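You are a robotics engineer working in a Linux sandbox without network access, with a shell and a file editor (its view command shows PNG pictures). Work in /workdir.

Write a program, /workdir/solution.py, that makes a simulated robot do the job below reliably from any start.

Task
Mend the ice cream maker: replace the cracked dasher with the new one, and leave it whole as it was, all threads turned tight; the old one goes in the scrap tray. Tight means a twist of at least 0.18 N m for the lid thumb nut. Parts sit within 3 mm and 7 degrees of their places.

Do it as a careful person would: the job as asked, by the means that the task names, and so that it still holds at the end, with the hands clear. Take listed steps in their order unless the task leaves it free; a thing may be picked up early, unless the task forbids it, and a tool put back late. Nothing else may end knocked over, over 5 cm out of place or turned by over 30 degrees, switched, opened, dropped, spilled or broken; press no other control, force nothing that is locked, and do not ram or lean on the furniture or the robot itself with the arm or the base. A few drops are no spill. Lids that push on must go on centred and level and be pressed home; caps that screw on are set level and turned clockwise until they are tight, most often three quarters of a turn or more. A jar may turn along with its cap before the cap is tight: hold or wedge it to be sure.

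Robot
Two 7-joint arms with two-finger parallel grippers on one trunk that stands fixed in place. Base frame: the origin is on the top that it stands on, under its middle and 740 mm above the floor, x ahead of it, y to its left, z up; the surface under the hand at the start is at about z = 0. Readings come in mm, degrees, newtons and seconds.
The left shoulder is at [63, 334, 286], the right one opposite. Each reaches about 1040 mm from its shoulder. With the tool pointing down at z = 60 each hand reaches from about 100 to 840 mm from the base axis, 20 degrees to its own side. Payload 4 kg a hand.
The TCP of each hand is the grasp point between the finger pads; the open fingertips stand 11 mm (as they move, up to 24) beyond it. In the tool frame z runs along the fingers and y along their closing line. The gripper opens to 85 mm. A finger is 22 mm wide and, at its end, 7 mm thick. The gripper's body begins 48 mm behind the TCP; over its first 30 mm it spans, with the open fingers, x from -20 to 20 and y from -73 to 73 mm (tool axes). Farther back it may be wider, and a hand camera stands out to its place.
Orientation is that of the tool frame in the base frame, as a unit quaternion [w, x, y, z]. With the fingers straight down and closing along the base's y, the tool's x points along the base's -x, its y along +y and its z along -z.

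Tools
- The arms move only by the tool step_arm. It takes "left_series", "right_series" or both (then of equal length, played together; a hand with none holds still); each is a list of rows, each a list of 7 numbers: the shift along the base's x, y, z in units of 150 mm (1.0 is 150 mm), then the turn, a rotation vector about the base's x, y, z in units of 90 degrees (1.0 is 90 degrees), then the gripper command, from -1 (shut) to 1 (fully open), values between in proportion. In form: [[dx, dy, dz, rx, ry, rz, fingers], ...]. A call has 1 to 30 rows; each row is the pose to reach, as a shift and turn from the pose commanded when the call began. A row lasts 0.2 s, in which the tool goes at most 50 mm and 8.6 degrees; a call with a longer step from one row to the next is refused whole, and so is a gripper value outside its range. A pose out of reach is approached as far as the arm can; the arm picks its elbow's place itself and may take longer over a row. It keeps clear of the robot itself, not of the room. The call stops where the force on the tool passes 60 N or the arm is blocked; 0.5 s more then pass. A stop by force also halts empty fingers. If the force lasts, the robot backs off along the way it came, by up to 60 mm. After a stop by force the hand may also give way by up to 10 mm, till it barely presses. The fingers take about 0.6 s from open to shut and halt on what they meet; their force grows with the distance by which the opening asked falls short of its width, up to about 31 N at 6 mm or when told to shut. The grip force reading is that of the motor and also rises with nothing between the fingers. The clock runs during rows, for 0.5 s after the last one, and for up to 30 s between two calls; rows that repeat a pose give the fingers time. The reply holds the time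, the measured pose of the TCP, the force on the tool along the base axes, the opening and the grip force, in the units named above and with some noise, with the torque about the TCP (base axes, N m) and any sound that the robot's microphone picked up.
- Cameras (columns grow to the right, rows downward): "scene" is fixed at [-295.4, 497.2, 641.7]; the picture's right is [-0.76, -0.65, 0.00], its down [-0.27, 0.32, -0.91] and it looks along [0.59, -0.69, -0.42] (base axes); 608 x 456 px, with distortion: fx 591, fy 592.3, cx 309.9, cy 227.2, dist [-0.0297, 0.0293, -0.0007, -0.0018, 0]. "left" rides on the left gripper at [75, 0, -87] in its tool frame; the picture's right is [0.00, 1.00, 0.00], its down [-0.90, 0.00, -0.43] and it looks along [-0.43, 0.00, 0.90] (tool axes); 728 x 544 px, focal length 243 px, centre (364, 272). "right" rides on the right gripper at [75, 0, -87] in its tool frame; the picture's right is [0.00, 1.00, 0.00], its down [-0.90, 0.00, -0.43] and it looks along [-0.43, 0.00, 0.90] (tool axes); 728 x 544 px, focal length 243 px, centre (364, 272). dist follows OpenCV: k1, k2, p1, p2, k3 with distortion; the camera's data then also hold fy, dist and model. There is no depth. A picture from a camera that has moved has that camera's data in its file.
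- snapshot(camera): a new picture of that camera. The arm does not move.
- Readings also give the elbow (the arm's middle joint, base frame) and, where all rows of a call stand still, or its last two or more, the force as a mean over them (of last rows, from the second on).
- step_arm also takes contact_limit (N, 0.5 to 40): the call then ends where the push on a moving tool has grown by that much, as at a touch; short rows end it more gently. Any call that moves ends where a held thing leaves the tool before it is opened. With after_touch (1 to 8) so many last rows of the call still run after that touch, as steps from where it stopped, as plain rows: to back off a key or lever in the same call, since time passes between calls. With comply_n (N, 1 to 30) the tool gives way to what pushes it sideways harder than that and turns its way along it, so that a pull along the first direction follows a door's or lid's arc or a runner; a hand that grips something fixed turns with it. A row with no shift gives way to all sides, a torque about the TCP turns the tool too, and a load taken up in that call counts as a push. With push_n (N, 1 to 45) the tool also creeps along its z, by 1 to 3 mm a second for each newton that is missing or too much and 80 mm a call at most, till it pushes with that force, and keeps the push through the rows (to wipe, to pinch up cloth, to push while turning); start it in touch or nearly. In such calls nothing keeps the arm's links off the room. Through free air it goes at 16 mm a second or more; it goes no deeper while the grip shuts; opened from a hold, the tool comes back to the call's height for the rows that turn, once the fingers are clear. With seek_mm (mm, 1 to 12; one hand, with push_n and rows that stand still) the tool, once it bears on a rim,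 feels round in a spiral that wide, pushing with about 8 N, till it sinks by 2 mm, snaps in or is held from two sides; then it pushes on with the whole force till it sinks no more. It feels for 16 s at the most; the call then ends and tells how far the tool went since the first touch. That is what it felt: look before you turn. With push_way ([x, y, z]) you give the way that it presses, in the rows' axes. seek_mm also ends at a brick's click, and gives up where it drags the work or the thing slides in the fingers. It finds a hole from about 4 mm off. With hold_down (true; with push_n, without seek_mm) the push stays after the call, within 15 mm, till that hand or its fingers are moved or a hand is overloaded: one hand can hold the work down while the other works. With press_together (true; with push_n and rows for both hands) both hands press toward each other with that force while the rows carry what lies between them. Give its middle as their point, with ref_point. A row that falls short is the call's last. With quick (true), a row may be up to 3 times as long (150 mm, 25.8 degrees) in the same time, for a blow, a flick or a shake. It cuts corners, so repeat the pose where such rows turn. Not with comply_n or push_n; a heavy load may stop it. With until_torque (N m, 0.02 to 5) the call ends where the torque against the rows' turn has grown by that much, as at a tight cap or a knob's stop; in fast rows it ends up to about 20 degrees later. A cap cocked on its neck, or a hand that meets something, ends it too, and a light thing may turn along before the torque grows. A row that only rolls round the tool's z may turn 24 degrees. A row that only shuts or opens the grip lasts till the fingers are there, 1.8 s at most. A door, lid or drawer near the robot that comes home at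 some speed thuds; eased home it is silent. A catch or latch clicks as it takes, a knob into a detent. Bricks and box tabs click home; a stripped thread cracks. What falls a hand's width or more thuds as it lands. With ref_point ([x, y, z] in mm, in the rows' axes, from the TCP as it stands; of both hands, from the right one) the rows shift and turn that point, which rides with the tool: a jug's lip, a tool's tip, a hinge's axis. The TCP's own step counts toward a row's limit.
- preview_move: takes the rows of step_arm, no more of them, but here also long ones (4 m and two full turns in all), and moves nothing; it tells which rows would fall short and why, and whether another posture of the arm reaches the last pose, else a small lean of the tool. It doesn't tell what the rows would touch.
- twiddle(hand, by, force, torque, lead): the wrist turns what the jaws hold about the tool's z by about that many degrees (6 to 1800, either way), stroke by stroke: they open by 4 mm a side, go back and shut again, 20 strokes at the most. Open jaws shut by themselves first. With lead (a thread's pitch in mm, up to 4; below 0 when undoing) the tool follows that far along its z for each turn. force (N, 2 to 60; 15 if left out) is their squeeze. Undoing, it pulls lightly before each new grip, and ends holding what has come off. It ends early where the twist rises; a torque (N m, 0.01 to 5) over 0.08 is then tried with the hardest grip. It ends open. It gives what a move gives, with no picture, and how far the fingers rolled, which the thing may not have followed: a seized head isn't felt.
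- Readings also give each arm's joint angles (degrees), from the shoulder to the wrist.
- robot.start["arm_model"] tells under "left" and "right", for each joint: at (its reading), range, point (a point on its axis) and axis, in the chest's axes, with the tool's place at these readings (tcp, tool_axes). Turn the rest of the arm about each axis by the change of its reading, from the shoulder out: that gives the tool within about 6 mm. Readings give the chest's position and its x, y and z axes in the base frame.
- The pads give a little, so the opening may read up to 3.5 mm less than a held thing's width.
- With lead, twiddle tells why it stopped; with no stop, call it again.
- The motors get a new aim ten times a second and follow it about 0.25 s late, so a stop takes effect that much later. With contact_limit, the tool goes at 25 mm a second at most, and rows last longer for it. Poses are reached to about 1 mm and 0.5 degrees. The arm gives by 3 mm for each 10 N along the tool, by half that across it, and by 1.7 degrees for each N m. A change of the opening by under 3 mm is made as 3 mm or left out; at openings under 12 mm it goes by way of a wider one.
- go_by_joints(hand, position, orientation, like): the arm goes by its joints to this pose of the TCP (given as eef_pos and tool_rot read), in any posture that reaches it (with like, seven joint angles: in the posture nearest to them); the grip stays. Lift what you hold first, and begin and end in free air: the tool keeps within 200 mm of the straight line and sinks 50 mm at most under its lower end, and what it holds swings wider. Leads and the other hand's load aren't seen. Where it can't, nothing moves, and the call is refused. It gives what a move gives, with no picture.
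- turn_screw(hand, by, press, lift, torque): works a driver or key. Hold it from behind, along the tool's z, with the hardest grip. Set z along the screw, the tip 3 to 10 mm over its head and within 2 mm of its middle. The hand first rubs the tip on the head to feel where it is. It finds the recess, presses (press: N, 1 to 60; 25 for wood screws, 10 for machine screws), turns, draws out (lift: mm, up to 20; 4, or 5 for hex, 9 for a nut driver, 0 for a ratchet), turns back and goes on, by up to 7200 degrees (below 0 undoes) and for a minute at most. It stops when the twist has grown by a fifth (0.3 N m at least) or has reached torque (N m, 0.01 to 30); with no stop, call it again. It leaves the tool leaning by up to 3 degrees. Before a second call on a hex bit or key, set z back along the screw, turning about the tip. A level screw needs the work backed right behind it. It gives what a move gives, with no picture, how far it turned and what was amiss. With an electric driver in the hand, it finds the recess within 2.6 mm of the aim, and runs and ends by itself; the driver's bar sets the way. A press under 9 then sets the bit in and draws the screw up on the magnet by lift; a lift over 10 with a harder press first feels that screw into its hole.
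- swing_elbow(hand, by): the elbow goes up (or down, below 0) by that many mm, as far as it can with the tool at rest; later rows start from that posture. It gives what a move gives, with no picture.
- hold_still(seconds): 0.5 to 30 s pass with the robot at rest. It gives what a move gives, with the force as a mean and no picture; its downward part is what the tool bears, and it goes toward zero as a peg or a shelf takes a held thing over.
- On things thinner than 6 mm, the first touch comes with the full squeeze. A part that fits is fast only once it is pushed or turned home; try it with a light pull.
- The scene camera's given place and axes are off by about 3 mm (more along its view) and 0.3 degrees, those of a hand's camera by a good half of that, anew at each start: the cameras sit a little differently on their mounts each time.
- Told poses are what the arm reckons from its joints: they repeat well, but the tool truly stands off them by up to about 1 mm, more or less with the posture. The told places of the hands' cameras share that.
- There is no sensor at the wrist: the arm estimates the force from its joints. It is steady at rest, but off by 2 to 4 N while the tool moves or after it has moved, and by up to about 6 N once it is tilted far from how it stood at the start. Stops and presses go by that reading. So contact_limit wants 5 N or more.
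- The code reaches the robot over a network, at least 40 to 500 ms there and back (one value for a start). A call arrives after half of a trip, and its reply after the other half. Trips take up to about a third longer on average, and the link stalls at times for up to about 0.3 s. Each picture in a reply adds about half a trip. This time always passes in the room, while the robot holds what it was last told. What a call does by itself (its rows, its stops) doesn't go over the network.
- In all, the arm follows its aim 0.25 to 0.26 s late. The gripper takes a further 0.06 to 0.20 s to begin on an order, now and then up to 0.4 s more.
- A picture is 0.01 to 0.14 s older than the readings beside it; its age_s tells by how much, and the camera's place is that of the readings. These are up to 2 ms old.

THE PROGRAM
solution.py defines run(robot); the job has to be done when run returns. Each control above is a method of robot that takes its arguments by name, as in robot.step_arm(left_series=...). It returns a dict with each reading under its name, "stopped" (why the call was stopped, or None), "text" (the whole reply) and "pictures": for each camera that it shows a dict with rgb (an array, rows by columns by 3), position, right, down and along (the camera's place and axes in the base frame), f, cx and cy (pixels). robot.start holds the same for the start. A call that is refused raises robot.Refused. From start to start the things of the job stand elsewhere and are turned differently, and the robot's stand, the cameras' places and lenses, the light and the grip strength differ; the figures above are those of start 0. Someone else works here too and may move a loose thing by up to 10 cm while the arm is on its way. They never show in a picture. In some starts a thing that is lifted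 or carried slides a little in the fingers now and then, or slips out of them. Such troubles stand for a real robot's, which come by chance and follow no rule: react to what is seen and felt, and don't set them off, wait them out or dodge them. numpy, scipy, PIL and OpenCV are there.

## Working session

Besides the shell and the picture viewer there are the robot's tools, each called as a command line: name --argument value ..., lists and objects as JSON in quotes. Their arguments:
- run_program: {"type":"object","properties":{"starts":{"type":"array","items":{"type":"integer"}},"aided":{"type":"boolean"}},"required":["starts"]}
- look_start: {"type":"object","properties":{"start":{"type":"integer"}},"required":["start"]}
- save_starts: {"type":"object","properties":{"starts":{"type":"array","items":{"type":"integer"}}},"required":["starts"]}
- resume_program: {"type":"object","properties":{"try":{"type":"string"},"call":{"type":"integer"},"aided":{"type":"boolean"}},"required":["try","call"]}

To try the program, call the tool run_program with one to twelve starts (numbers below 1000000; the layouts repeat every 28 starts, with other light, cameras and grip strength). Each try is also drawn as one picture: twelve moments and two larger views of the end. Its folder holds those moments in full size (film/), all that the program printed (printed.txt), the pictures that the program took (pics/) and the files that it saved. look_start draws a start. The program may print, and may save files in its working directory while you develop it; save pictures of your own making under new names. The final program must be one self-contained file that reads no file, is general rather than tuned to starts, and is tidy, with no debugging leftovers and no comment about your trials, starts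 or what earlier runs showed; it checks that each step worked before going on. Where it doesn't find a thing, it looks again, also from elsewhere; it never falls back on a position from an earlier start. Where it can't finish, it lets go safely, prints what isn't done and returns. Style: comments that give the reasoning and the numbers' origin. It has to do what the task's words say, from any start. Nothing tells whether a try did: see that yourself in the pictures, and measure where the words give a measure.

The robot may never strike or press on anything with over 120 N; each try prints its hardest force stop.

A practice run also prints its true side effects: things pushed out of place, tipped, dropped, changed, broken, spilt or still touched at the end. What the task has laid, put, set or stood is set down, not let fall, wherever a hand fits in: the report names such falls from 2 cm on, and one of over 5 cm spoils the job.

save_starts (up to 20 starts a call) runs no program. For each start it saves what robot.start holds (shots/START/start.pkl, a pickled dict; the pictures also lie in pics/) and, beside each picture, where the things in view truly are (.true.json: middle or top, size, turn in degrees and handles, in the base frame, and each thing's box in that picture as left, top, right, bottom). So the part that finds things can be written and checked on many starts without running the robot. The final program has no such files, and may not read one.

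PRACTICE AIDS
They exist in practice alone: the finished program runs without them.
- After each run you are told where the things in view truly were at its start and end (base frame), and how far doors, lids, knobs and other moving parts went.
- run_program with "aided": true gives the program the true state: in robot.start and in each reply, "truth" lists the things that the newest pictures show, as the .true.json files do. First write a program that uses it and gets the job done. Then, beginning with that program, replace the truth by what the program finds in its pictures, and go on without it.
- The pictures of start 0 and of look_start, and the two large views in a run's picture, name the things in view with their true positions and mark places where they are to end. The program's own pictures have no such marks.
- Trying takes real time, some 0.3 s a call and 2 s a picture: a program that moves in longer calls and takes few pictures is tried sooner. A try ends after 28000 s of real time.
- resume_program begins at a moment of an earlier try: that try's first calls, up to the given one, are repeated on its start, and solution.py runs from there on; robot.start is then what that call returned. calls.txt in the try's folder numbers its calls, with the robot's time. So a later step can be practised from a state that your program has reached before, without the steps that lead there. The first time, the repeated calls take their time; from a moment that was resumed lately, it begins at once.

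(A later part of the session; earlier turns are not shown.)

```bash
cd /workdir; cat dev/src/20_arm.py dev/src/30_vision.py
```

```text
# ----------------------------------------------------------------------------------------- arms

UPPER_ARM, FOREARM, HAND = 421.0, 314.0, 309.5  # from arm_model: shoulder, elbow, wrist, TCP
OPEN = 85.0
SPARE = 24.0  # the fingers pass a part opened so much wider than it is
TOUCH = 6.0  # N; the force estimate is off by up to 4 N in motion


class Arm:
    """One arm: its readings, its kinematics and its moves."""

    def __init__(self, robot, side):
        self.robot, self.side, self.sign = robot, side, 1 if side == 'left' else -1
        model, chest = robot.start['arm_model'][side], np.array(robot.start['chest position'])
        self.model_joints, self.model_axes = np.array(model['at']), np.array(model['axis'])
        self.model_points = np.array(model['point']) + chest
        self.model_tool = shift(*np.array(model['tcp']) + chest)
        self.model_tool[:3, :3] = np.transpose(model['tool_axes'])
        stretched = self.forward(np.zeros((1, 7)))[1][0]
        self.shoulder = np.append(stretched[0, :2], stretched[1, 2])
        self.opening, self.load, self.glare = OPEN, None, 0.0
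        self.read(robot.start)
        self.aim = self.pose.copy()  # the pose last commanded, from which the robot counts the rows

    @property
    def burden(self):
        """The part in the hand and its pose there."""
        return self.load, self.load and self.load.local

    def read(self, reply):
        w, x, y, z = reply[f'{self.side}_tool_rot']
        self.pose = shift(*reply[f'{self.side}_eef_pos'])
        self.pose[:3, :3] = Rotation.from_quat([x, y, z, w]).as_matrix()
        self.joints = np.array(reply[f'{self.side}_joint angles'])
        self.force = np.array(reply[f'{self.side}_wrist_force'])
        self.gap = reply[f'{self.side}_finger_gap']

    def forward(self, postures):
        """Tool poses and joint points for a stack of postures."""
        carried, points = np.tile(np.eye(4), (len(postures), 1, 1)), []
        for axis, point, change in zip(self.model_axes, self.model_points, (postures - self.model_joints).T):
            points.append(apply(carried, point[None])[:, 0])
            step = np.tile(np.eye(4), (len(postures), 1, 1))
            step[:, :3, :3] = Rotation.from_rotvec(np.outer(change, axis), degrees=True).as_matrix()
            step[:, :3, 3] = point - step[:, :3, :3] @ point
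            carried = carried @ step
        return carried @ self.model_tool, np.stack(points, 1)

    def inverse(self, poses, like=None):
        """Postures with the elbow straight up (third joint 0) for a stack of tool poses."""
        x, y, z = (poses[:, :3, 3] - HAND * poses[:, :3, 2] - self.shoulder).T
        out, heading = np.hypot(x, y), np.arctan2(y, x)
        cosine = (out * out + z * z - UPPER_ARM ** 2 - FOREARM ** 2) / (2 * UPPER_ARM * FOREARM)
        elbow = np.arccos(np.clip(cosine, -1, 1))
        pitch = np.arctan2(out, z) - np.arctan2(FOREARM * np.sin(elbow), UPPER_ARM + FOREARM * np.cos(elbow))
        forearm = Rotation.from_euler('ZY', np.stack([heading, pitch + elbow], 1))
        wrist = forearm.inv().as_matrix() @ poses[:, :3, :3] @ np.diag([-1, -1, 1])
        # Of the wrist's two ways to get there, take the one nearer to `like`, or else the easier one.
        ways = []
        for way in (1, -1):
            twist = np.arctan2(way * wrist[:, 1, 2], way * wrist[:, 0, 2])
            bend = way * np.arccos(np.clip(wrist[:, 2, 2], -1, 1))
            roll = np.arctan2(way * wrist[:, 2, 1], -way * wrist[:, 2, 0])
            ways.append(np.degrees(np.stack([-self.sign * heading, pitch, 0 * pitch, elbow,
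                                             self.sign * twist, bend, self.sign * roll], 1)))
        first, second = (self.strain(way) if like is None else np.abs(way - like)[:, 4] for way in ways)
        return np.where((first <= second)[:, None], *ways)

    @staticmethod
    def strain(postures):
        """A cost that grows toward the joints' limits and is infinite just short of them."""
        heading, _, _, elbow, twist, bend, roll = np.abs(postures).T
        roll = roll + np.minimum(twist, 40) / 2  # with a twisted forearm the roll drifts in straight moves
        cost = (np.maximum(elbow - 130, 0) / 8 + np.maximum(50 - elbow, 0) / 15 + np.maximum(25 - bend, 0) / 15
                + np.maximum(bend - 100, 0) / 15 + (roll / 150) ** 2 + twist / 150 + np.maximum(twist - 70, 0) / 20)
        within = (heading < 150) & (elbow > 14) & (elbow < 143) & (twist < 150) & (bend < 114) & (roll < 166)
        return np.where(within, cost, np.inf)

    def call(self, control, **arguments):
        """Use a control of the robot, take its readings and see that the load is still there."""
        reply = control(**arguments)
        self.read(reply)
        self.aim = self.pose.copy()
        if self.load is not None and self.gap < self.load.width - 6:
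            part, self.load = self.load, None
            part.on, part.local = part.origin
            part.lost, part.fell_from = True, self.pose[:3, 3]
            raise Trouble(f'the {part.name} slipped out of the fingers')
        if 'out of reach' in reply['text']:
            raise Trouble(f'the {self.side} arm fell short of its aim')
        return reply

    def step(self, way=(0, 0, 0), rotation=(0, 0, 0), mm=40.0, degrees=8.0, hold=0, **options):
        """Shift and turn in even rows of at most `mm` and `degrees`; True if an option stopped it."""
        count = int(max(norm(way) / mm, norm(rotation) / degrees)) + 1
        whole = np.append(np.divide(way, 150), np.divide(rotation, 90))
        rows = [[*map(float, whole * min((i + 1) / count, 1)), 2 * self.opening / OPEN - 1]
                for i in range(count + hold)]
        aim = turn(*rotation) @ self.aim
        aim[:3, 3] = self.aim[:3, 3] + way
        stopped = self.call(self.robot.step_arm, **{f'{self.side}_series': rows}, **options)['stopped']
        if stopped and not options:
            raise Trouble(f'the {self.side} arm was stopped: {stopped}')
        if stopped:
            aim[2, 3] = self.pose[2, 3]
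        if not apart(aim, self.pose, 5, 2):
            self.aim = aim
        return bool(stopped)

    def move(self, pose, **options):
        return self.step(*difference(self.aim, pose), **options)

    def feel(self, z, mm=5.0, beyond=0.0):
        """Go straight up or down to a height and a little `beyond` it, unless something is met.

        Gives how far short of the height the hand ends. An early stop counts only once it repeats,
        as the force estimate drifts. The stop comes 0.25 s late: rows of 2 mm add 8 N, of 5 mm 20 N.
        """
        way = np.sign(z - self.aim[2, 3])
        while True:
            before = self.pose[2, 3]
            rest = abs(z + way * beyond - self.aim[2, 3])
            stopped = self.step((0, 0, way * min(rest, 28 * mm)), mm=mm, contact_limit=TOUCH)
            short = way * (z - self.pose[2, 3])
            if short < 3 or way * (self.pose[2, 3] - before) < 1:
                return short
            if stopped:
                mm = min(mm, 2.0)

    def roll(self, angle, rise=0.0, **options):
        """Turn the upright hand, anticlockwise seen from above. Faster rows would swing the elbow."""
        return self.step((0, 0, rise), (0, 0, angle), degrees=13, **options)

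    def swing(self, first, last, pose):
        """Go by the joints from one posture to another, whose tool pose is given.

        The robot takes only ways that keep near the straight one, so a wide arc goes in halves.
        """
        middle = (first + last) / 2
        halfway = self.forward(middle[None])[0][0]
        way, rotation = difference(self.pose, pose)
        chord = turn(*rotation / 2) @ self.pose
        chord[:3, 3] = self.pose[:3, 3] + way / 2
        if not apart(halfway, chord, 80, 7):
            x, y, z, w = map(float, Rotation.from_matrix(pose[:3, :3]).as_quat())
            try:
                reply = self.call(self.robot.go_by_joints, hand=self.side, position=pose[:3, 3].tolist(),
                                  orientation=[w, x, y, z], like=last.tolist())
            except self.robot.Refused:
                if not apart(halfway, chord, 12, 3):
                    self.move(pose)
                    return
            else:
                if reply['stopped'] or apart(self.pose, pose, 8, 4):
                    raise Trouble(f'the {self.side} arm did not arrive: {reply["stopped"]}')
                self.aim = pose.copy()
                return
        if np.abs(last - first).max() < 8:
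            raise Trouble(f'the {self.side} arm cannot follow its way')
        self.swing(first, middle, halfway)
        self.swing(middle, last, pose)

    def jaws(self, opening):
        self.opening = opening
        self.step(hold=1)

    def grip(self, part):
        self.jaws(0)
        if abs(self.gap - part.width) > 4:  # the pads give by up to 3.5 mm
            found = self.gap
            self.jaws(part.width + SPARE)
            part.lost = True
            raise Trouble(f'the fingers closed to {found:.0f} mm instead of on the {part.name}')



# --------------------------------------------------------------------------------------- vision

# A hand camera's nominal pose in the tool frame. The true one is off by a millimetre or two.
CAMERA = np.array([[0, -0.9027, -0.4303, 75], [1, 0, 0, 0], [0, -0.4303, 0.9027, -87], [0, 0, 0, 1]])
ENOUGH = 0.45, 0.6  # the share of a large thing's and of a part's outline that must lie on edges
RANDOM = np.random.default_rng(0)
FLAT = np.array([1, 1, 0, 0, 0, 1])  # of three shifts and three turns, those that the table leaves free


def ramp(values, low, high):
    return np.clip((values - low) / (high - low), 0, 1)


def stands_out(colours, backdrop):
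    """Whether colours show against a backdrop. White is pale too, and the leaflet pictures every part."""
    return (np.maximum(colours, PALE) != np.maximum(backdrop, PALE)) & (backdrop != PRINTED)


def fingertip(gap):
    """How far the fingertips stand beyond the TCP: they swing on arcs."""
    return 24 - 13 * (max(gap - 10, 0) / 75) ** 2


class View:
    """A picture from a hand: where it was taken, and how much each pixel looks like each colour."""

    def __init__(self, picture, arm, offset):
        self.rgb, self.focal = picture['rgb'].astype(np.float32), picture['f']
        self.centre = np.array([picture['cx'], picture['cy']]) - 0.5
        self.camera = arm.pose @ shift(*offset) @ CAMERA
        self.free = np.zeros(self.rgb.shape[:2], np.uint8)  # 0 on the border and on the gripper
        self.free[3:430, 3:-3] = 1
        tip, half = fingertip(arm.gap), arm.gap / 2
        finger = [*product((-11.5, 11.5), (half - 0.7, half + 10), (tip + 1.5, tip - 39)), (8, half + 17, tip - 5)]
        links = [*product((-15, 15), (half, half + 27), [tip - 36]), *product((-21, 21), (4, 90), [-75])]
        for points, side in product((finger, links), (1, -1)):
            pixels = self.project(apply(arm.pose, np.array(points) * [1, side, 1]))
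            cv2.fillConvexPoly(self.free, cv2.convexHull(pixels.round().astype(np.int32)), 0)
        # Hues are differences of log levels; brightness counts from that of the table's wood.
        r, g, b = np.moveaxis(np.log(cv2.GaussianBlur(self.rgb, (0, 0), 0.8) + 10), 2, 0)
        redness, yellowness = r - g, g - b
        warm = (redness + yellowness > 0.3) & (redness > 0.03) & (yellowness > 0.15) & (self.free > 0)
        wood = warm if warm.any() else self.free > 0
        light = np.minimum(g, b) - np.median(g[wood])
        warmth = (r - b) / max(np.median((r - b)[wood]), 0.4)
        self.features = redness, yellowness, light, warmth
        self.wood = warm & (redness > 0.1) & (warmth > 0.7 * np.percentile(warmth[wood], 90))
        self.glare = (self.rgb[self.free > 0, 0] > 252).mean()
        cool, dark = ramp(warmth, 0.5, 0.28), ramp(r - np.median(r[wood]), -0.65, -0.9)
        pale = cool * ramp(light, -0.7, -0.4)
        self.colours = np.array([cool * ramp(light, -0.2, 0.1) * ramp(redness, -0.16, -0.08), pale, pale,
                                 cool * ramp(light, 0.35, 0.15) * ramp(redness, -0.22, -0.14),
                                 np.maximum(cool * ramp(light, 0.05, -0.2), dark) * ramp(redness, -0.2, -0.12),
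                                 ramp(redness - yellowness, 0.2, 0.4),
                                 ramp(yellowness - 2 * np.abs(redness), 0.13, 0.25),
                                 ramp(yellowness - 2 * redness, -0.07, 0.03) * (1 - cool)])

    def project(self, points):
        local = (points - self.camera[:3, 3]) @ self.camera[:3, :3]
        return local[..., :2] / np.maximum(local[..., 2:], 1) * self.focal + self.centre

    def rays(self, pixels):
        return np.insert((pixels - self.centre) / self.focal, 2, 1, axis=-1) @ self.camera[:3, :3].T

    def index(self, points):
        """Rows and columns at which points are seen; those out of the picture fall on its border."""
        pixels = np.clip(self.project(points) + 0.5, 0, np.array(self.free.shape[::-1]) - 1).astype(int)
        return pixels[..., 1], pixels[..., 0]

    def cast(self, points, scene):
        """What lies first on the lines of sight through points: how far behind them, and its colour."""
        eye, reaches, colours = self.camera[:3, 3], [], []
        for thing, pose in scene:
            for piece in thing.pieces:
                local = inv(pose @ piece.pose)
                reaches.append(piece.hit(apply(local, eye[None])[0], (points - eye) @ local[:3, :3].T))
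                colours.append(piece.colour)
        behind = (np.min(reaches, 0) - 1) * norm(points - eye, axis=1)
        return behind, np.where(np.isinf(behind), PLAIN, np.array(colours)[np.argmin(reaches, 0)])

    def steps(self, points, outward, colours, reach):
        """Search across an outline for the picture's edges, out to about `reach` pixels.

        Gives the direction across, the offset of the likeliest edge and how clear that edge is.
        """
        pixels = self.project(points)
        along = self.project(points + np.cross(points - self.camera[:3, 3], outward) / 1000) - pixels
        across = along[:, ::-1] * [1, -1] / norm(along, axis=1)[:, None]
        offsets = np.arange(-reach - 4, reach + 4.1, 0.5)
        lines = (pixels[:, None] + offsets[:, None] * across[:, None]).astype(np.float32)
        levels = cv2.remap(self.rgb, lines, None, cv2.INTER_LINEAR, borderMode=cv2.BORDER_REPLICATE)
        slope = norm(gaussian_filter1d(levels, 1.5, axis=1, order=1), axis=2)
        own = np.zeros_like(slope)
        for colour in np.unique(colours):
            own[colours == colour] = cv2.remap(self.colours[colour], lines[colours == colour], None, cv2.INTER_LINEAR)
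        before, here, after = slope[:, 3:-5], slope[:, 4:-4], slope[:, 5:-3]
        clear = (here > before) * (here >= after) * here / (here + 3) * own[:, :-8] * (1 - 0.7 * own[:, 8:])
        best = np.arange(len(points)), (clear * np.exp(-(offsets[4:-4] / reach) ** 2)).argmax(1)
        peak = (before - after)[best] / np.minimum((before - 2 * here + after)[best], -1e-6) / 4
        return across, offsets[4:-4][best[1]] + np.clip(peak, -0.5, 0.5), clear[best]


class Shape:
    """The edges of a thing and of the parts that it carries, in its own frame."""

    def __init__(self, members, scene):
        self.members, self.scene, rows = members, scene, []
        self.cans = [pose[:2, 3] for thing, pose in scene if thing.pieces is TUB]
        for thing, place in members:
            for piece in thing.pieces:
                pose, edges = place @ piece.pose, piece.edges()
                rows.append(np.c_[apply(pose, edges[:, :3]), edges[:, 3:6] @ pose[:3, :3].T,
                                  edges[:, 6:9] @ pose[:3, :3].T, edges[:, 9:], np.full(len(edges), piece.colour)])
        rows = np.vstack(rows)
        beside = rows[:, :3] + rows[:, 3:6] + rows[:, 6:9]
        buried = np.any([thing.distance(beside, place) < 0 for thing, place in members], axis=0) & (rows[:, 9] == 0)
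        self.rows = RANDOM.permutation(rows[~buried & (rows[:, 11] != PLAIN)])

    def outline(self, view, poses, count=None):
        """Edge points and outward directions at each pose, and which of them are on the silhouette."""
        points, first, second, radius = np.split(self.rows[:count, :10], [3, 6, 9], axis=1)
        eyes = np.einsum('...ji,...j->...i', poses[..., :3, :3], view.camera[:3, 3] - poses[..., :3, 3])
        a, b = (((points * normal).sum(1) - eyes @ normal.T)[..., None] for normal in (first, second))
        outward = (first * b - second * a) * np.where(radius > 0, 1, np.sign(b - a)) / (np.hypot(a, b) + 1e-9)
        points, shown = apply(poses, points + radius * outward), ((radius > 0) | (a * b < 0))[..., 0]
        for can in self.cans:  # deep in the can, white looks as grey as the steel
            lit = (points[..., 2] > 100) | (norm(points[..., :2] - can, axis=-1) > 52)
            shown &= lit | (self.rows[:count, 11] != WHITE)
        return points, outward @ np.swapaxes(poses[..., :3, :3], -1, -2), shown

    def match(self, views, poses, blur, count):
        """For each pose, how much more of the own colour lies `blur` mm inside the outline than outside."""
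        depth, colours = np.minimum(self.rows[:count, 10:11], blur), self.rows[:count, 11].astype(int)
        scores = np.zeros(len(poses))
        for view, first in product(views, range(0, len(poses), 1000)):
            points, outward, shown = self.outline(view, poses[first:first + 1000], count)
            inner, outer = view.index(points - depth * outward), view.index(points + blur * outward)
            step = view.colours[(colours, *inner)] * (1 - view.colours[(colours, *outer)])
            scores[first:first + 1000] += (step * shown * view.free[inner] * view.free[outer]).sum(1) / (shown.sum(1) + 3)
        return scores

    def overlap(self, poses):
        """How deep the thing would stick in others at each pose."""
        points = apply(poses, np.vstack([self.rows[:40, :3], [piece.pose[:3, 3] for piece in self.members[0][0].pieces]]))
        return -np.min([thing.distance(points, pose).min(1) for thing, pose in self.scene], axis=0)

    def visible(self, view, pose):
        """The points of the outline that can show in a picture, and the number of those that cannot."""
        points, outward, shown = self.outline(view, pose)
        count = shown.sum()
        shown &= view.free[view.index(points)] > 0
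        points, outward, colours = points[shown], outward[shown], self.rows[shown, 11].astype(int)
        pixel = norm(points - view.camera[:3, 3], axis=1, keepdims=True) / view.focal
        behind, backdrop = view.cast(points + 2 * pixel * outward, self.scene + [(t, pose @ place) for t, place in self.members])
        shown = (behind > -5) & stands_out(colours, backdrop)
        return points[shown], outward[shown], colours[shown], count - shown.sum()

    def fit(self, views, pose, frame, play, mistrust=0.0):
        """Lay the outline on the pictures' edges by moving it in a frame, about as far as `play` allows.

        Gives the pose, and the share of the outline that lies on an edge; hidden points weigh `mistrust`.
        """
        moved, relative = np.zeros(6), inv(frame) @ pose
        for reach in (5, 4, 3, 2, 2, 2):
            nearby = (moved + np.eye(6) / 100) * play
            nudges = frame @ motion(nearby[:, :3], nearby[:, 3:]) @ relative @ inv(pose)
            matrix, pull, met, seen = np.eye(6), -moved, 0, 0
            for view in views:
                points, outward, colours, hidden = self.visible(view, pose)
                seen += len(points) + mistrust * hidden
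                if len(points):
                    across, offsets, clear = view.steps(points, outward, colours, reach)
                    rates = 100 * ((view.project(apply(nudges, points)) - view.project(points)) * across).sum(2)
                    weighted = rates * clear / (1 + (2.5 * offsets / reach) ** 2)
                    matrix, pull = matrix + weighted @ rates.T, pull + weighted @ offsets
                    met += ((clear > 0.25) / (1 + (offsets / 2) ** 2)).sum()
            moved = moved + np.linalg.solve(matrix, pull)
            pose = frame @ motion(*np.split(moved * play, 2)) @ relative
        self.counts = met, seen
        return pose, met / (seen + 5)


def mount_offset(view):
    """How far the camera sits off its nominal place, by four straight edges of each open finger."""
    edges = np.array([[(8, 42.5, 11), (-8, 42.5, 11)], [(-10.5, 42.5, 8), (-10.5, 42.5, -23)],
                      [(9.6, 8.6, -48), (9.6, 13.5, -48)], [(20, 27.7, -51.2), (20, 21.3, -58.8)]])
    points = np.vstack([np.linspace(*edge * [1, side, 1], 8) for edge in edges for side in (1, -1)])
    slope = np.hypot(*np.gradient(cv2.GaussianBlur(view.rgb[..., 0], (0, 0), 1)))
    offset = np.zeros(3)
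    for spacing, count in ((0.6, 10), (0.1, 7)):
        tries = offset + spacing * np.array(list(product(range(-count, count + 1), repeat=3)))
        pixels = view.project(apply(view.camera @ inv(CAMERA), points - tries[:, None])).astype(np.float32)
        offset = tries[cv2.remap(slope / (slope + 20), pixels, None, cv2.INTER_CUBIC).sum(1).argmax()]
    return offset



def table_outline(views):
    """The corners of the wooden top, as far as it has been seen."""
    grid = np.dstack([*np.mgrid[0:1100:10, -900:900:10], np.zeros((110, 180))])
    seen = np.zeros(grid.shape[:2], np.uint8)
    for view in views:
        flat = cv2.remap(view.wood.astype(np.uint8), view.project(grid).astype(np.float32), None, cv2.INTER_NEAREST)
        seen |= cv2.morphologyEx(flat, cv2.MORPH_OPEN, np.ones((6, 6)))
    feet = TRUNK.points[TRUNK.points[:, 2] < 10]
    points = np.vstack([grid[seen > 0], feet])[:, :2]
    return points[ConvexHull(points).vertices]


class Eyes:
    """Takes the pictures and keeps the things' poses in step with them."""

    def __init__(self, robot, world):
        self.robot, self.world, self.offsets = robot, world, {'left': [], 'right': []}

    def look(self, arm, reply=None):
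        picture, offsets = (reply or self.robot.snapshot(camera=arm.side))['pictures'][arm.side], self.offsets[arm.side]
        if arm.gap > OPEN - 0.7 or not offsets:
            offsets.append(mount_offset(View(picture, arm, np.zeros(3))))
        view = View(picture, arm, np.median(offsets, axis=0))
        arm.glare = max(arm.glare, view.glare)
        return view

    def shape(self, thing):
        """The shape of a thing with the parts that show on it, among the things that may hide it."""
        world = self.world
        known = [other for other in world.things if not other.lost and other is not thing]
        carried = [part for part in known if part.on is thing and (thing is world.holder or part not in world.dashers)]
        scene = [(other, other.pose) for other in known + [TRUNK] if other not in carried and not other.root.lost]
        return Shape([(thing, np.eye(4))] + [(part, part.local) for part in carried], scene)

    def follow(self, thing, view):
        """Correct a thing's pose by one picture; False if it is not about where it was."""
        if isinstance(thing.on, Arm):  # it can slide and tip between the pads
            frame, play = thing.on.pose @ shift(z=PINCH), np.array([1.5, 0.1, 1.5, 0.3, 3, 1.5])
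        elif thing.on in (self.world.tub, self.world.holder):  # a dasher tips and turns on its foot
            frame, play = thing.pose, np.array([0.4, 0.4, 0.3, 3, 3, 5])
        else:
            frame, play = shift(*thing.pose[:3, 3]), np.array([4, 4, 0.2, 0, 0, 3])
        # Mostly nothing has moved: a wider search counts only where it fits clearly better.
        shape = self.shape(thing)
        pose, share = shape.fit([view], thing.pose, frame, play / 4)
        for spread in (1, 3):
            steps = RANDOM.normal(0, spread, (3000, 6)) * play
            poses = frame @ motion(steps[:, :3], steps[:, 3:]) @ inv(frame) @ thing.pose
            wider = shape.fit([view], poses[shape.match([view], poses, 3, 200).argmax()], frame, play)
            if wider[1] > share + 0.03:
                pose, share = wider
        self.share = share, shape.counts
        if share < ENOUGH[isinstance(thing, Part)]:
            return False
        thing.rest(thing.on, pose)
        return True

    def guesses(self, thing, shape, views, askew):
        """Random poses that each lay a point of the thing's edges on the rim of a patch of its colour."""
        colour, sights, count = thing.pieces[0].colour, [], 30000
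        for view in views:
            patches = (view.colours[colour] > 0.5).astype(np.uint8)
            rays = view.rays(np.argwhere((patches - cv2.erode(patches, None)) & view.free)[:, ::-1])
            eyes = np.tile(view.camera[:3, 3], (len(rays), 1))
            unexplained = stands_out(colour, view.cast(eyes + rays, shape.scene)[1])
            sights.append(np.c_[eyes, rays][unexplained & (rays[:, 2] < -0.1)])
        if not sum(map(len, sights)):
            return np.zeros((0, 4, 4))
        eyes, rays = np.split(RANDOM.choice(np.vstack(sights), count), 2, axis=1)
        poses = turn(z=RANDOM.uniform(0, 360, count)) @ RANDOM.choice(thing.stances, count)
        if askew:  # caught on something, at most on top of the tub
            poses = shift(z=150 * RANDOM.random(count) ** 2) @ turn(*RANDOM.normal(0, 15, (2, count))) @ poses
        points = apply(poses, RANDOM.choice(shape.rows[shape.rows[:, 11] == colour, None, :3], count))[:, 0]
        poses = shift(*(eyes + rays * (points - eyes)[:, 2:] / rays[:, 2:] - points).T) @ poses
        return poses[insets(thing.centre(poses), self.world.table).min(1) > -50][:12000]

    @staticmethod
    def climb(thing, shape, views, poses, play):
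        """Better the poses by random steps that grow smaller, going on with ever fewer of them.

        Now and then a step goes far along one of the thing's own axes, as a straight edge fits anywhere along itself.
        """
        scale = play * np.repeat([1, 115 / norm(thing.high - thing.low)], 3)  # a turn moves the rim as far as a shift
        poses = poses[np.argsort(-shape.match(views, poses, 7, 60))[:800]]
        poses = poses[shape.overlap(poses) < 8]
        for keep, mm in ((160, 7), (80, 15), (60, 5), (40, 4), (24, 3), (16, 2), (12, 1.5), (10, 1)):
            if not len(poses):
                break
            poses = poses[:keep, None]
            steps = RANDOM.standard_cauchy((len(poses), 6 + 600 // keep, 6)) * scale * mm / 2
            steps[:, 0] = 0
            pivots = shift(*np.moveaxis(thing.centre(poses), -1, 0)) @ turn(z=yaw_of(poses))
            poses = pivots @ motion(steps[..., :3], steps[..., 3:]) @ inv(pivots) @ poses
            scores = shape.match(views, poses.reshape(-1, 4, 4), min(1.5 + mm / 1.5, 6), int(80 + 300 / mm)).reshape(len(poses), -1)
            poses = poses[np.arange(len(poses)), scores.argmax(1)][np.argsort(-scores.max(1))]
            marks = apply(poses, thing.corners[[0, -1]]).reshape(len(poses), 1, -1)
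            poses = poses[~np.tril(norm(marks - marks[:, 0], axis=2) < 6, -1).any(1)]  # of alike ones, the best
        return poses

    def find(self, thing, views):
        """The pose at which the pictures show a thing, or None.

        It may be where it was or lie flat in one of its stances; a part may also have dropped onto
        the machine or lie askew. The freer a guess is, the better it has to fit.
        """
        shape, is_part = self.shape(thing), isinstance(thing, Part)
        kinds = [(self.guesses(thing, shape, views, False), FLAT, 0.02)]
        if is_part:
            steps = RANDOM.normal(0, (3, 3, 8, 5, 5, 180), (3000, 6))
            seats = self.world.tub.pose @ thing.seat @ motion(steps[:, :3], steps[:, 3:] * (1, 1, 0)) @ turn(z=steps[:, 5])
            kinds += [(seats, np.ones(6) / 2, 0.04), (self.guesses(thing, shape, views, True), np.ones(6), 0.07)]
        guesses = [] if thing.local is None else [(thing.pose, 0.3 * FLAT, 0.0)]
        for poses, play, handicap in kinds:  # most things look much the same half a turn round, so that is tried too
            poses = self.climb(thing, shape, views, poses, play)
            guesses += [(pose, 5 * play, handicap) for pose in (*poses[:5], *poses[:2] @ turn(z=180))]
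        best, most = None, ENOUGH[is_part] - 0.07
        self.found = []
        for guess, play, handicap in guesses:
            # Without mistrust, any stray edge would pass for a thing that is all but hidden.
            pose, share = shape.fit(views, guess, shift(*thing.centre(guess)), play, mistrust=0.1)
            self.found.append((share - handicap, pose, shape.overlap(pose[None])[0], shape.counts))
            if share - handicap > most and shape.overlap(pose[None])[0] < 6:
                best, most = pose, share - handicap
        return best
```

```bash
cd /workdir; cat dev/src/40_plan.py
```

```text
# ------------------------------------------------------------------------------------- planning

# Balls (x, y, z, radius in the tool frame) round the half-open fingers, the gripper's body,
# the camera on its bracket and the wrist.
HAND_BALLS = np.array([(0, 34, 8, 16), (0, -34, 8, 16), (0, 46, -22, 20), (0, -46, -22, 20),
                       (0, 50, -60, 26), (0, -50, -60, 26), (0, 0, -85, 42), (0, 0, -130, 46),
                       (82, 0, -100, 32), (45, 0, -125, 26), (0, 0, -185, 72), (0, 0, -250, 52)], float)
LINK_RADIUS = 55.0
# The arms' columns, and the camera mast that leans back from between them.
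TRUNK = Thing('trunk', [cylinder(PALE, 50, (0, 340), 60, y) for y in (330, -330)]
              + [cylinder(PLAIN, 65, (0, 130)), box(PLAIN, (-22, 22), (-22, 22), (0, 800), shift(15) @ turn(y=-12.5))],
              local=np.eye(4))
WRIST_FLIP = 50.0  # degrees; postures further apart than this are not joined by a straight move
STEEPEST = 75.0  # degrees; the most that a hand may lean
HOVER = 60.0  # a hand this high over its work has it in the middle of its picture
PEEK = shift(x=-100)  # the lid hides the tub from the camera unless the hand stands back so far


def insets(points, corners):
    """How far points lie within each side of a convex outline whose corners run anticlockwise."""
    sides = np.roll(corners, -1, axis=0) - corners
    inward = sides[:, ::-1] * [-1, 1] / norm(sides, axis=1)[:, None]
    return points[..., :2] @ inward.T - (corners * inward).sum(1)


def lean_cost(tools, limit):
    lean = lean_of(tools)
    return np.where(lean < limit, lean / 25 + (np.maximum(lean - 45, 0) / 12) ** 2, np.inf)


class Planner:
    """Chooses hands, grasps, places and ways that are within reach and clear of everything."""

    def __init__(self, world, arms):
        self.world, self.arms, self.last = world, arms, None
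        self.doubt = 0.0  # so much chance is added to the costs, so that a plan that failed is not repeated

    def other(self, arm):
        return self.arms[arm is self.arms[0]]

    @staticmethod
    def balls(arm, postures, part=None, held=None):
        """Centres (per posture) and radii of balls round an arm, its hand and the part it holds."""
        tools, joints = arm.forward(postures)
        links = [np.linspace(joints[:, a], joints[:, b], 7, axis=1)[:, first:] for a, b, first in ((1, 3, 3), (3, 5, 1))]
        centres = [apply(tools, HAND_BALLS[:, :3]), *links]
        radii = [HAND_BALLS[:, 3], np.full(10, LINK_RADIUS)]
        if part is not None:
            centres.append(apply(tools @ held, part.points))
            radii.append(np.full(len(part.points), 4.0))
        return np.concatenate(centres, 1), np.concatenate(radii)

    def clearance(self, balls, ignore=()):
        """For each posture, the least distance of its balls from the things on the table."""
        centres, radii = balls
        things = [t for t in self.world.placed() if t not in ignore and t.root not in ignore and not isinstance(t.on, Arm)]
        return (np.min([thing.distance(centres) for thing in things + [TRUNK]], axis=0) - radii).min(-1)

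    def room(self, balls, ignore=()):
        """Like clearance, with the table itself and a wall along its edge behind the leaflet."""
        centres, radii = balls
        room = np.minimum(self.clearance(balls, ignore), (centres[..., 2] - radii).min(-1))
        if self.world.leaflet.local is None:
            return room
        corners = self.world.table
        wall = np.argmax((corners - np.roll(corners, -1, axis=0)) @ self.world.leaflet.pose[:2, 0])
        return np.minimum(room, (insets(centres, corners)[..., wall] - radii).min(-1))

    def fingers_fit(self, tools, width, ignore=()):
        """Whether the fingertips have room at each tool pose, from shut on a width to open round it."""
        tip, inner, outer = fingertip(width), width / 2 + 3, (width + SPARE) / 2 + 7
        points = np.array(list(product((-11, 0, 11), (-outer, -inner, inner, outer), (tip, tip - 18))))
        return self.room((apply(tools, points), 0.0), ignore) > 1

    def rests(self, arm):
        """Where an idle arm may wait, and its balls there; further outward it leaves the other more room."""
        poses = np.array([shift(*arm.shoulder[:2]) @ turn(z=arm.sign * outward) @ shift(out, 0, 400) @ turn(z=180) @ DOWN
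                          for outward, out in ((0, 190), (0, 300), (35, 220), (60, 290), (85, 340))])
        centres, radii = self.balls(arm, arm.inverse(poses))
        room = self.room((centres, radii), self.world.parts)
        free = room >= min(40, room[:2].min())
        return poses[free], (centres[free], radii)

    @staticmethod
    def between(balls, others):
        """The gap between two arms, for each posture of the one and each of the other."""
        gaps = norm(balls[0][:, None, :, None] - others[0][:, None], axis=-1)
        return (gaps - balls[1][:, None] - others[1]).min((2, 3))

    def cost(self, arm, tools, lift=0.0, part=None, held=None, base=None):
        """How awkward it is to work on a part at each tool pose, coming and going from `lift` above it.

        If the part is `held` (its pose in the hand), it has to keep clear of all but its base, too.
        """
        high = arm.inverse(shift(z=lift) @ tools)
        low = arm.inverse(tools, high)
        cost = np.where(np.abs(high - low).max(1) < WRIST_FLIP, self.doubt * RANDOM.random(len(tools)), np.inf)
        others = self.rests(self.other(arm))[1]
        for postures, height in ((low, 0), (high, lift)):
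            cost += arm.strain(postures) / 2
            fit = np.isfinite(cost)
            if fit.any():
                centres, radii = self.balls(arm, postures[fit])
                gaps = self.between((centres, radii), others)
                room = self.room((centres[:, 2:], radii[2:]), [part])  # the fingertips are checked apart
                if held is not None:
                    points = apply(shift(z=height) @ tools[fit] @ held, part.points)
                    room = np.minimum(room, self.clearance((points, 4.0), [part, base]))
                cost[fit] += np.where((room > 6) & (gaps.max(1) > 25),
                                      np.maximum(30 - room, 0) / 15 + (gaps < 60).sum(1) / 8, np.inf)
        return cost

    def goal(self, arm, part, held, width, base, places, costs):
        """The best of some places on a base (None: the table) for a part held so, and its cost."""
        fitting = base is self.world.tub
        lift = part.lift if fitting else HOVER
        tools = (places if base is None else base.pose @ places) @ inv(held)
        costs = costs + lean_cost(tools, part.lean if fitting else STEEPEST)
        likely = np.argsort(costs + arm.strain(arm.inverse(tools)))[:40]
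        places, tools, costs = places[likely], tools[likely], costs[likely]
        costs = costs + self.cost(arm, tools, lift, part, held, base)
        if fitting and part is self.world.lid:
            costs += self.cost(arm, shift(z=lift) @ tools @ PEEK, 0, part, held) / 4
        costs[~self.fingers_fit(shift(z=3) @ tools, width, [part])] = np.inf
        return places[costs.argmin()], costs.min()

    def grips(self, part, grasp):
        """A grasp's tool poses that come from above, each drawn back until the hand has room, and their costs."""
        limit = 3 if part.threaded else part.lean if part.on is self.world.tub else STEEPEST
        costs = grasp.cost + lean_cost(part.pose @ grasp.tools, limit)
        grips = grasp.tools[np.isfinite(costs), None] @ shift(z=-np.arange(18))
        free = self.fingers_fit(part.pose @ grips, grasp.width)
        free &= (part.distance(apply(grips, HAND_BALLS[2:, :3]), np.eye(4)) > HAND_BALLS[2:, 3]).all(-1)
        some = np.flatnonzero(free.any(1))
        back = free[some].argmax(1)
        return grips[some, back], costs[np.isfinite(costs)][some] + back / 5

    def carry(self, part, base, places, costs):
        """The hand, its pose in the part's frame and the width to take a part by, so that it can be put
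        at one of the places; None if there is no such way."""
        choices = []
        if isinstance(part.on, Arm):
            choices.append((0.0, 0.0, part.on, inv(part.local), part.width))
        for grasp in [] if choices else part.grasps:
            grips, own = self.grips(part, grasp)
            leans = lean_cost(places @ grips[:, None], part.lean if base is self.world.tub else STEEPEST)
            for arm in self.arms if len(grips) else []:
                taking = self.cost(arm, part.pose @ grips, part.lift if part.on is self.world.tub else HOVER, part)
                taking += own + (arm is not self.last) / 2 + 5 * arm.glare
                if part in self.world.nuts and self.world.tub in (part.on, base):
                    taking += self.sweep(arm, part)[2]
                choices += zip(taking + (costs + leans).min(1), taking, repeat(arm), grips, repeat(grasp.width))
        best, least = None, np.inf
        for bound, taking, arm, grip, width in sorted(choices, key=lambda choice: choice[0])[:150]:
            if bound < least:
                cost = taking + self.goal(arm, part, inv(grip), width, base, places, costs)[1]
                if cost < least:
                    best, least = (arm, grip, width), cost
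        return best

    def sweep(self, arm, nut):
        """The widest range of the hand's yaw that is free over a nut's stud, and its cost."""
        tool = shift(*(self.world.tub.pose @ nut.seat @ nut.grasps[0].tools[0])[:3, 3])
        heading = -arm.sign * arm.inverse((tool @ DOWN)[None])[0, 0]
        yaws = heading + np.arange(-160, 161, 10)  # the last joint is at 0 with the camera outward
        costs = self.cost(arm, tool @ turn(z=yaws + 180) @ DOWN, nut.lift, nut)
        edges = np.flatnonzero(np.diff(np.r_[0, np.isfinite(costs), 0])).reshape(-1, 2)
        first, end = max(edges, key=lambda edge: edge[1] - edge[0], default=(0, 0))
        if end - first < 13:  # the last strokes need 120 degrees
            return 0.0, 0.0, np.inf
        return yaws[first], yaws[end - 1], costs[first:end].min() + 33 / (end - first)

    def spots(self, part, stance):
        """Free places on the table for a part in a stance, and their costs: the nearer the tub, the better."""
        x, y, yaw = np.array(list(product(range(160, 760, 30), range(-690, 691, 30), range(0, 360, 45)))).T
        places = shift(x, y) @ turn(z=yaw) @ stance
        outline = apply(places, part.points[ConvexHull(apply(stance, part.points)[:, :2]).vertices])
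        inside = insets(outline, self.world.table).min((1, 2)) > 50
        places, outline = places[inside], outline[inside]
        outline = np.concatenate([outline, (outline + part.centre(places)[:, None]) / 2], axis=1)
        room = self.clearance((outline, 0.0), [part])
        way = norm(part.centre(places)[:, :2] - self.world.tub.pose[:2, 3], axis=1)
        costs = np.where(room > 20, np.maximum(70 - room, 0) / 25 + way / 180, np.inf)
        best = np.argsort(costs)[:900]
        return places[best], costs[best]

    def outlook(self, point, height, views):
        """A hand, and a pose for it at about that height, that shows a point from a new side."""
        x, y, z, yaw = np.array([(*step[:2, 3], z, yaw) for step in ring(110, 8) + ring(220, 8)
                                 for z in (0, 70, 140) for yaw in range(0, 360, 45)]).T
        tools = shift(point[0] + x, point[1] + y, height + z) @ turn(z=yaw) @ DOWN
        behind_fingers = x * tools[:, 0, 0] + y * tools[:, 1, 0] > 50
        novelty = np.min([norm((tools @ CAMERA - view.camera)[:, :2, 3], axis=1) for view in views], axis=0, initial=200)
        costs = np.hypot(x, y) / 40 + z / 40 + 4 * behind_fingers - novelty / 40
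        costs = np.array([costs + self.cost(arm, tools, 0, *arm.burden) + 5 * arm.glare + 3 * bool(arm.load)
                          + (arm is not self.last) for arm in self.arms])
        side, best = np.unravel_index(costs.argmin(), costs.shape)
        if np.isinf(costs[side, best]):
            raise Trouble('no hand can get a look there')
        return self.arms[side], tools[best]

    def route(self, arm, target):
        """The way to a pose in free air: how far to rise straight, then the postures to pass."""
        other = self.other(arm)
        others = self.balls(other, other.joints[None], *other.burden)
        rises = (40, 80, 130, 190, 260)
        upright, end = arm.inverse(arm.pose[None], arm.joints)[0], arm.inverse(target[None])[0]
        starts, lower = [(0, arm.joints)], upright
        for rise in rises:
            higher = arm.inverse((shift(z=rise) @ arm.pose)[None], lower)
            if np.isinf(arm.strain(higher)[0]) or np.abs(higher - lower).max() > WRIST_FLIP:
                break
            lower = higher[0]
            starts.append((rise, lower))
        # Detours: high in front of the arm, above the target, or with the shoulder raised.
        middles = arm.inverse(np.array([shift(*arm.shoulder[:2]) @ shift(out, 0, z) @ DOWN
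                                        for out, z in ((400, 340), (500, 380), (330, 460))]))
        middles[:, [0, 6]] = (upright + end)[[0, 6]] / 2
        raised = -np.eye(7)[1]
        middles = [(300, posture) for posture in (*middles, arm.joints + 20 * raised)]
        ends = [(rise + 20, arm.inverse((shift(z=rise) @ target)[None], end)[0]) for rise in rises]
        ends += [(100 + 8 * angle, end + angle * raised) for angle in (12, 24, 36)]
        ends = [stop for stop in ends if np.isfinite(arm.strain(stop[1][None])[0])]
        ways = [[stop for stop in (*way, (0, end)) if stop] for way in product(starts, [None] + middles, [None] + ends)]

        @cache
        def room(first, last):
            balls = self.balls(arm, np.linspace(first, last, 30), *arm.burden)
            return min(self.room(balls).min(), self.between(balls, others).min())

        here, there = (room(tuple(posture), tuple(posture)) for posture in (arm.joints, end))
        given = min(here, there)  # no way is wider than its own ends
        best, most = None, -np.inf
        for way in sorted(ways, key=lambda way: sum(stop[0] for stop in way)):
            found = min(room(tuple(a[1]), tuple(b[1])) for a, b in zip(way, way[1:]))
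            if found > most + 3:
                best, most = way, found
            if most > min(25, given - 4):
                break
        if there < 0 or most < min(5, given - 4):
            raise Trouble(f'the {arm.side} arm has no free way')
        return best[0][0], [posture for _, posture in best]

    def travel(self, arm, target):
        if apart(arm.pose, target, 25, 12):
            rise, postures = self.route(arm, target)
            if rise:
                arm.step((0, 0, rise))
            poses = [*arm.forward(np.array(postures))[0][1:-1], target]
            for first, last, pose in zip(postures, postures[1:], poses):
                arm.swing(first, last, pose)
        elif apart(arm.pose, target, 3, 1.5):
            arm.move(target)

    def go(self, arm, target):
        """Bring a hand to a pose in free air, with the other arm out of its way."""
        other, self.last = self.other(arm), arm
        poses = np.array([shift(z=rise) @ pose for pose in (arm.pose, target) for rise in (-60, 0, 100)])
        rests, others = self.rests(other)
        gaps = self.between(self.balls(arm, arm.inverse(poses), *arm.burden), others).min(0)
        good = rests[gaps >= min(60, gaps.max())]
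        if all(apart(other.pose, pose, 20, 20) for pose in good):
            self.travel(other, good[0])
        self.travel(arm, target)
```

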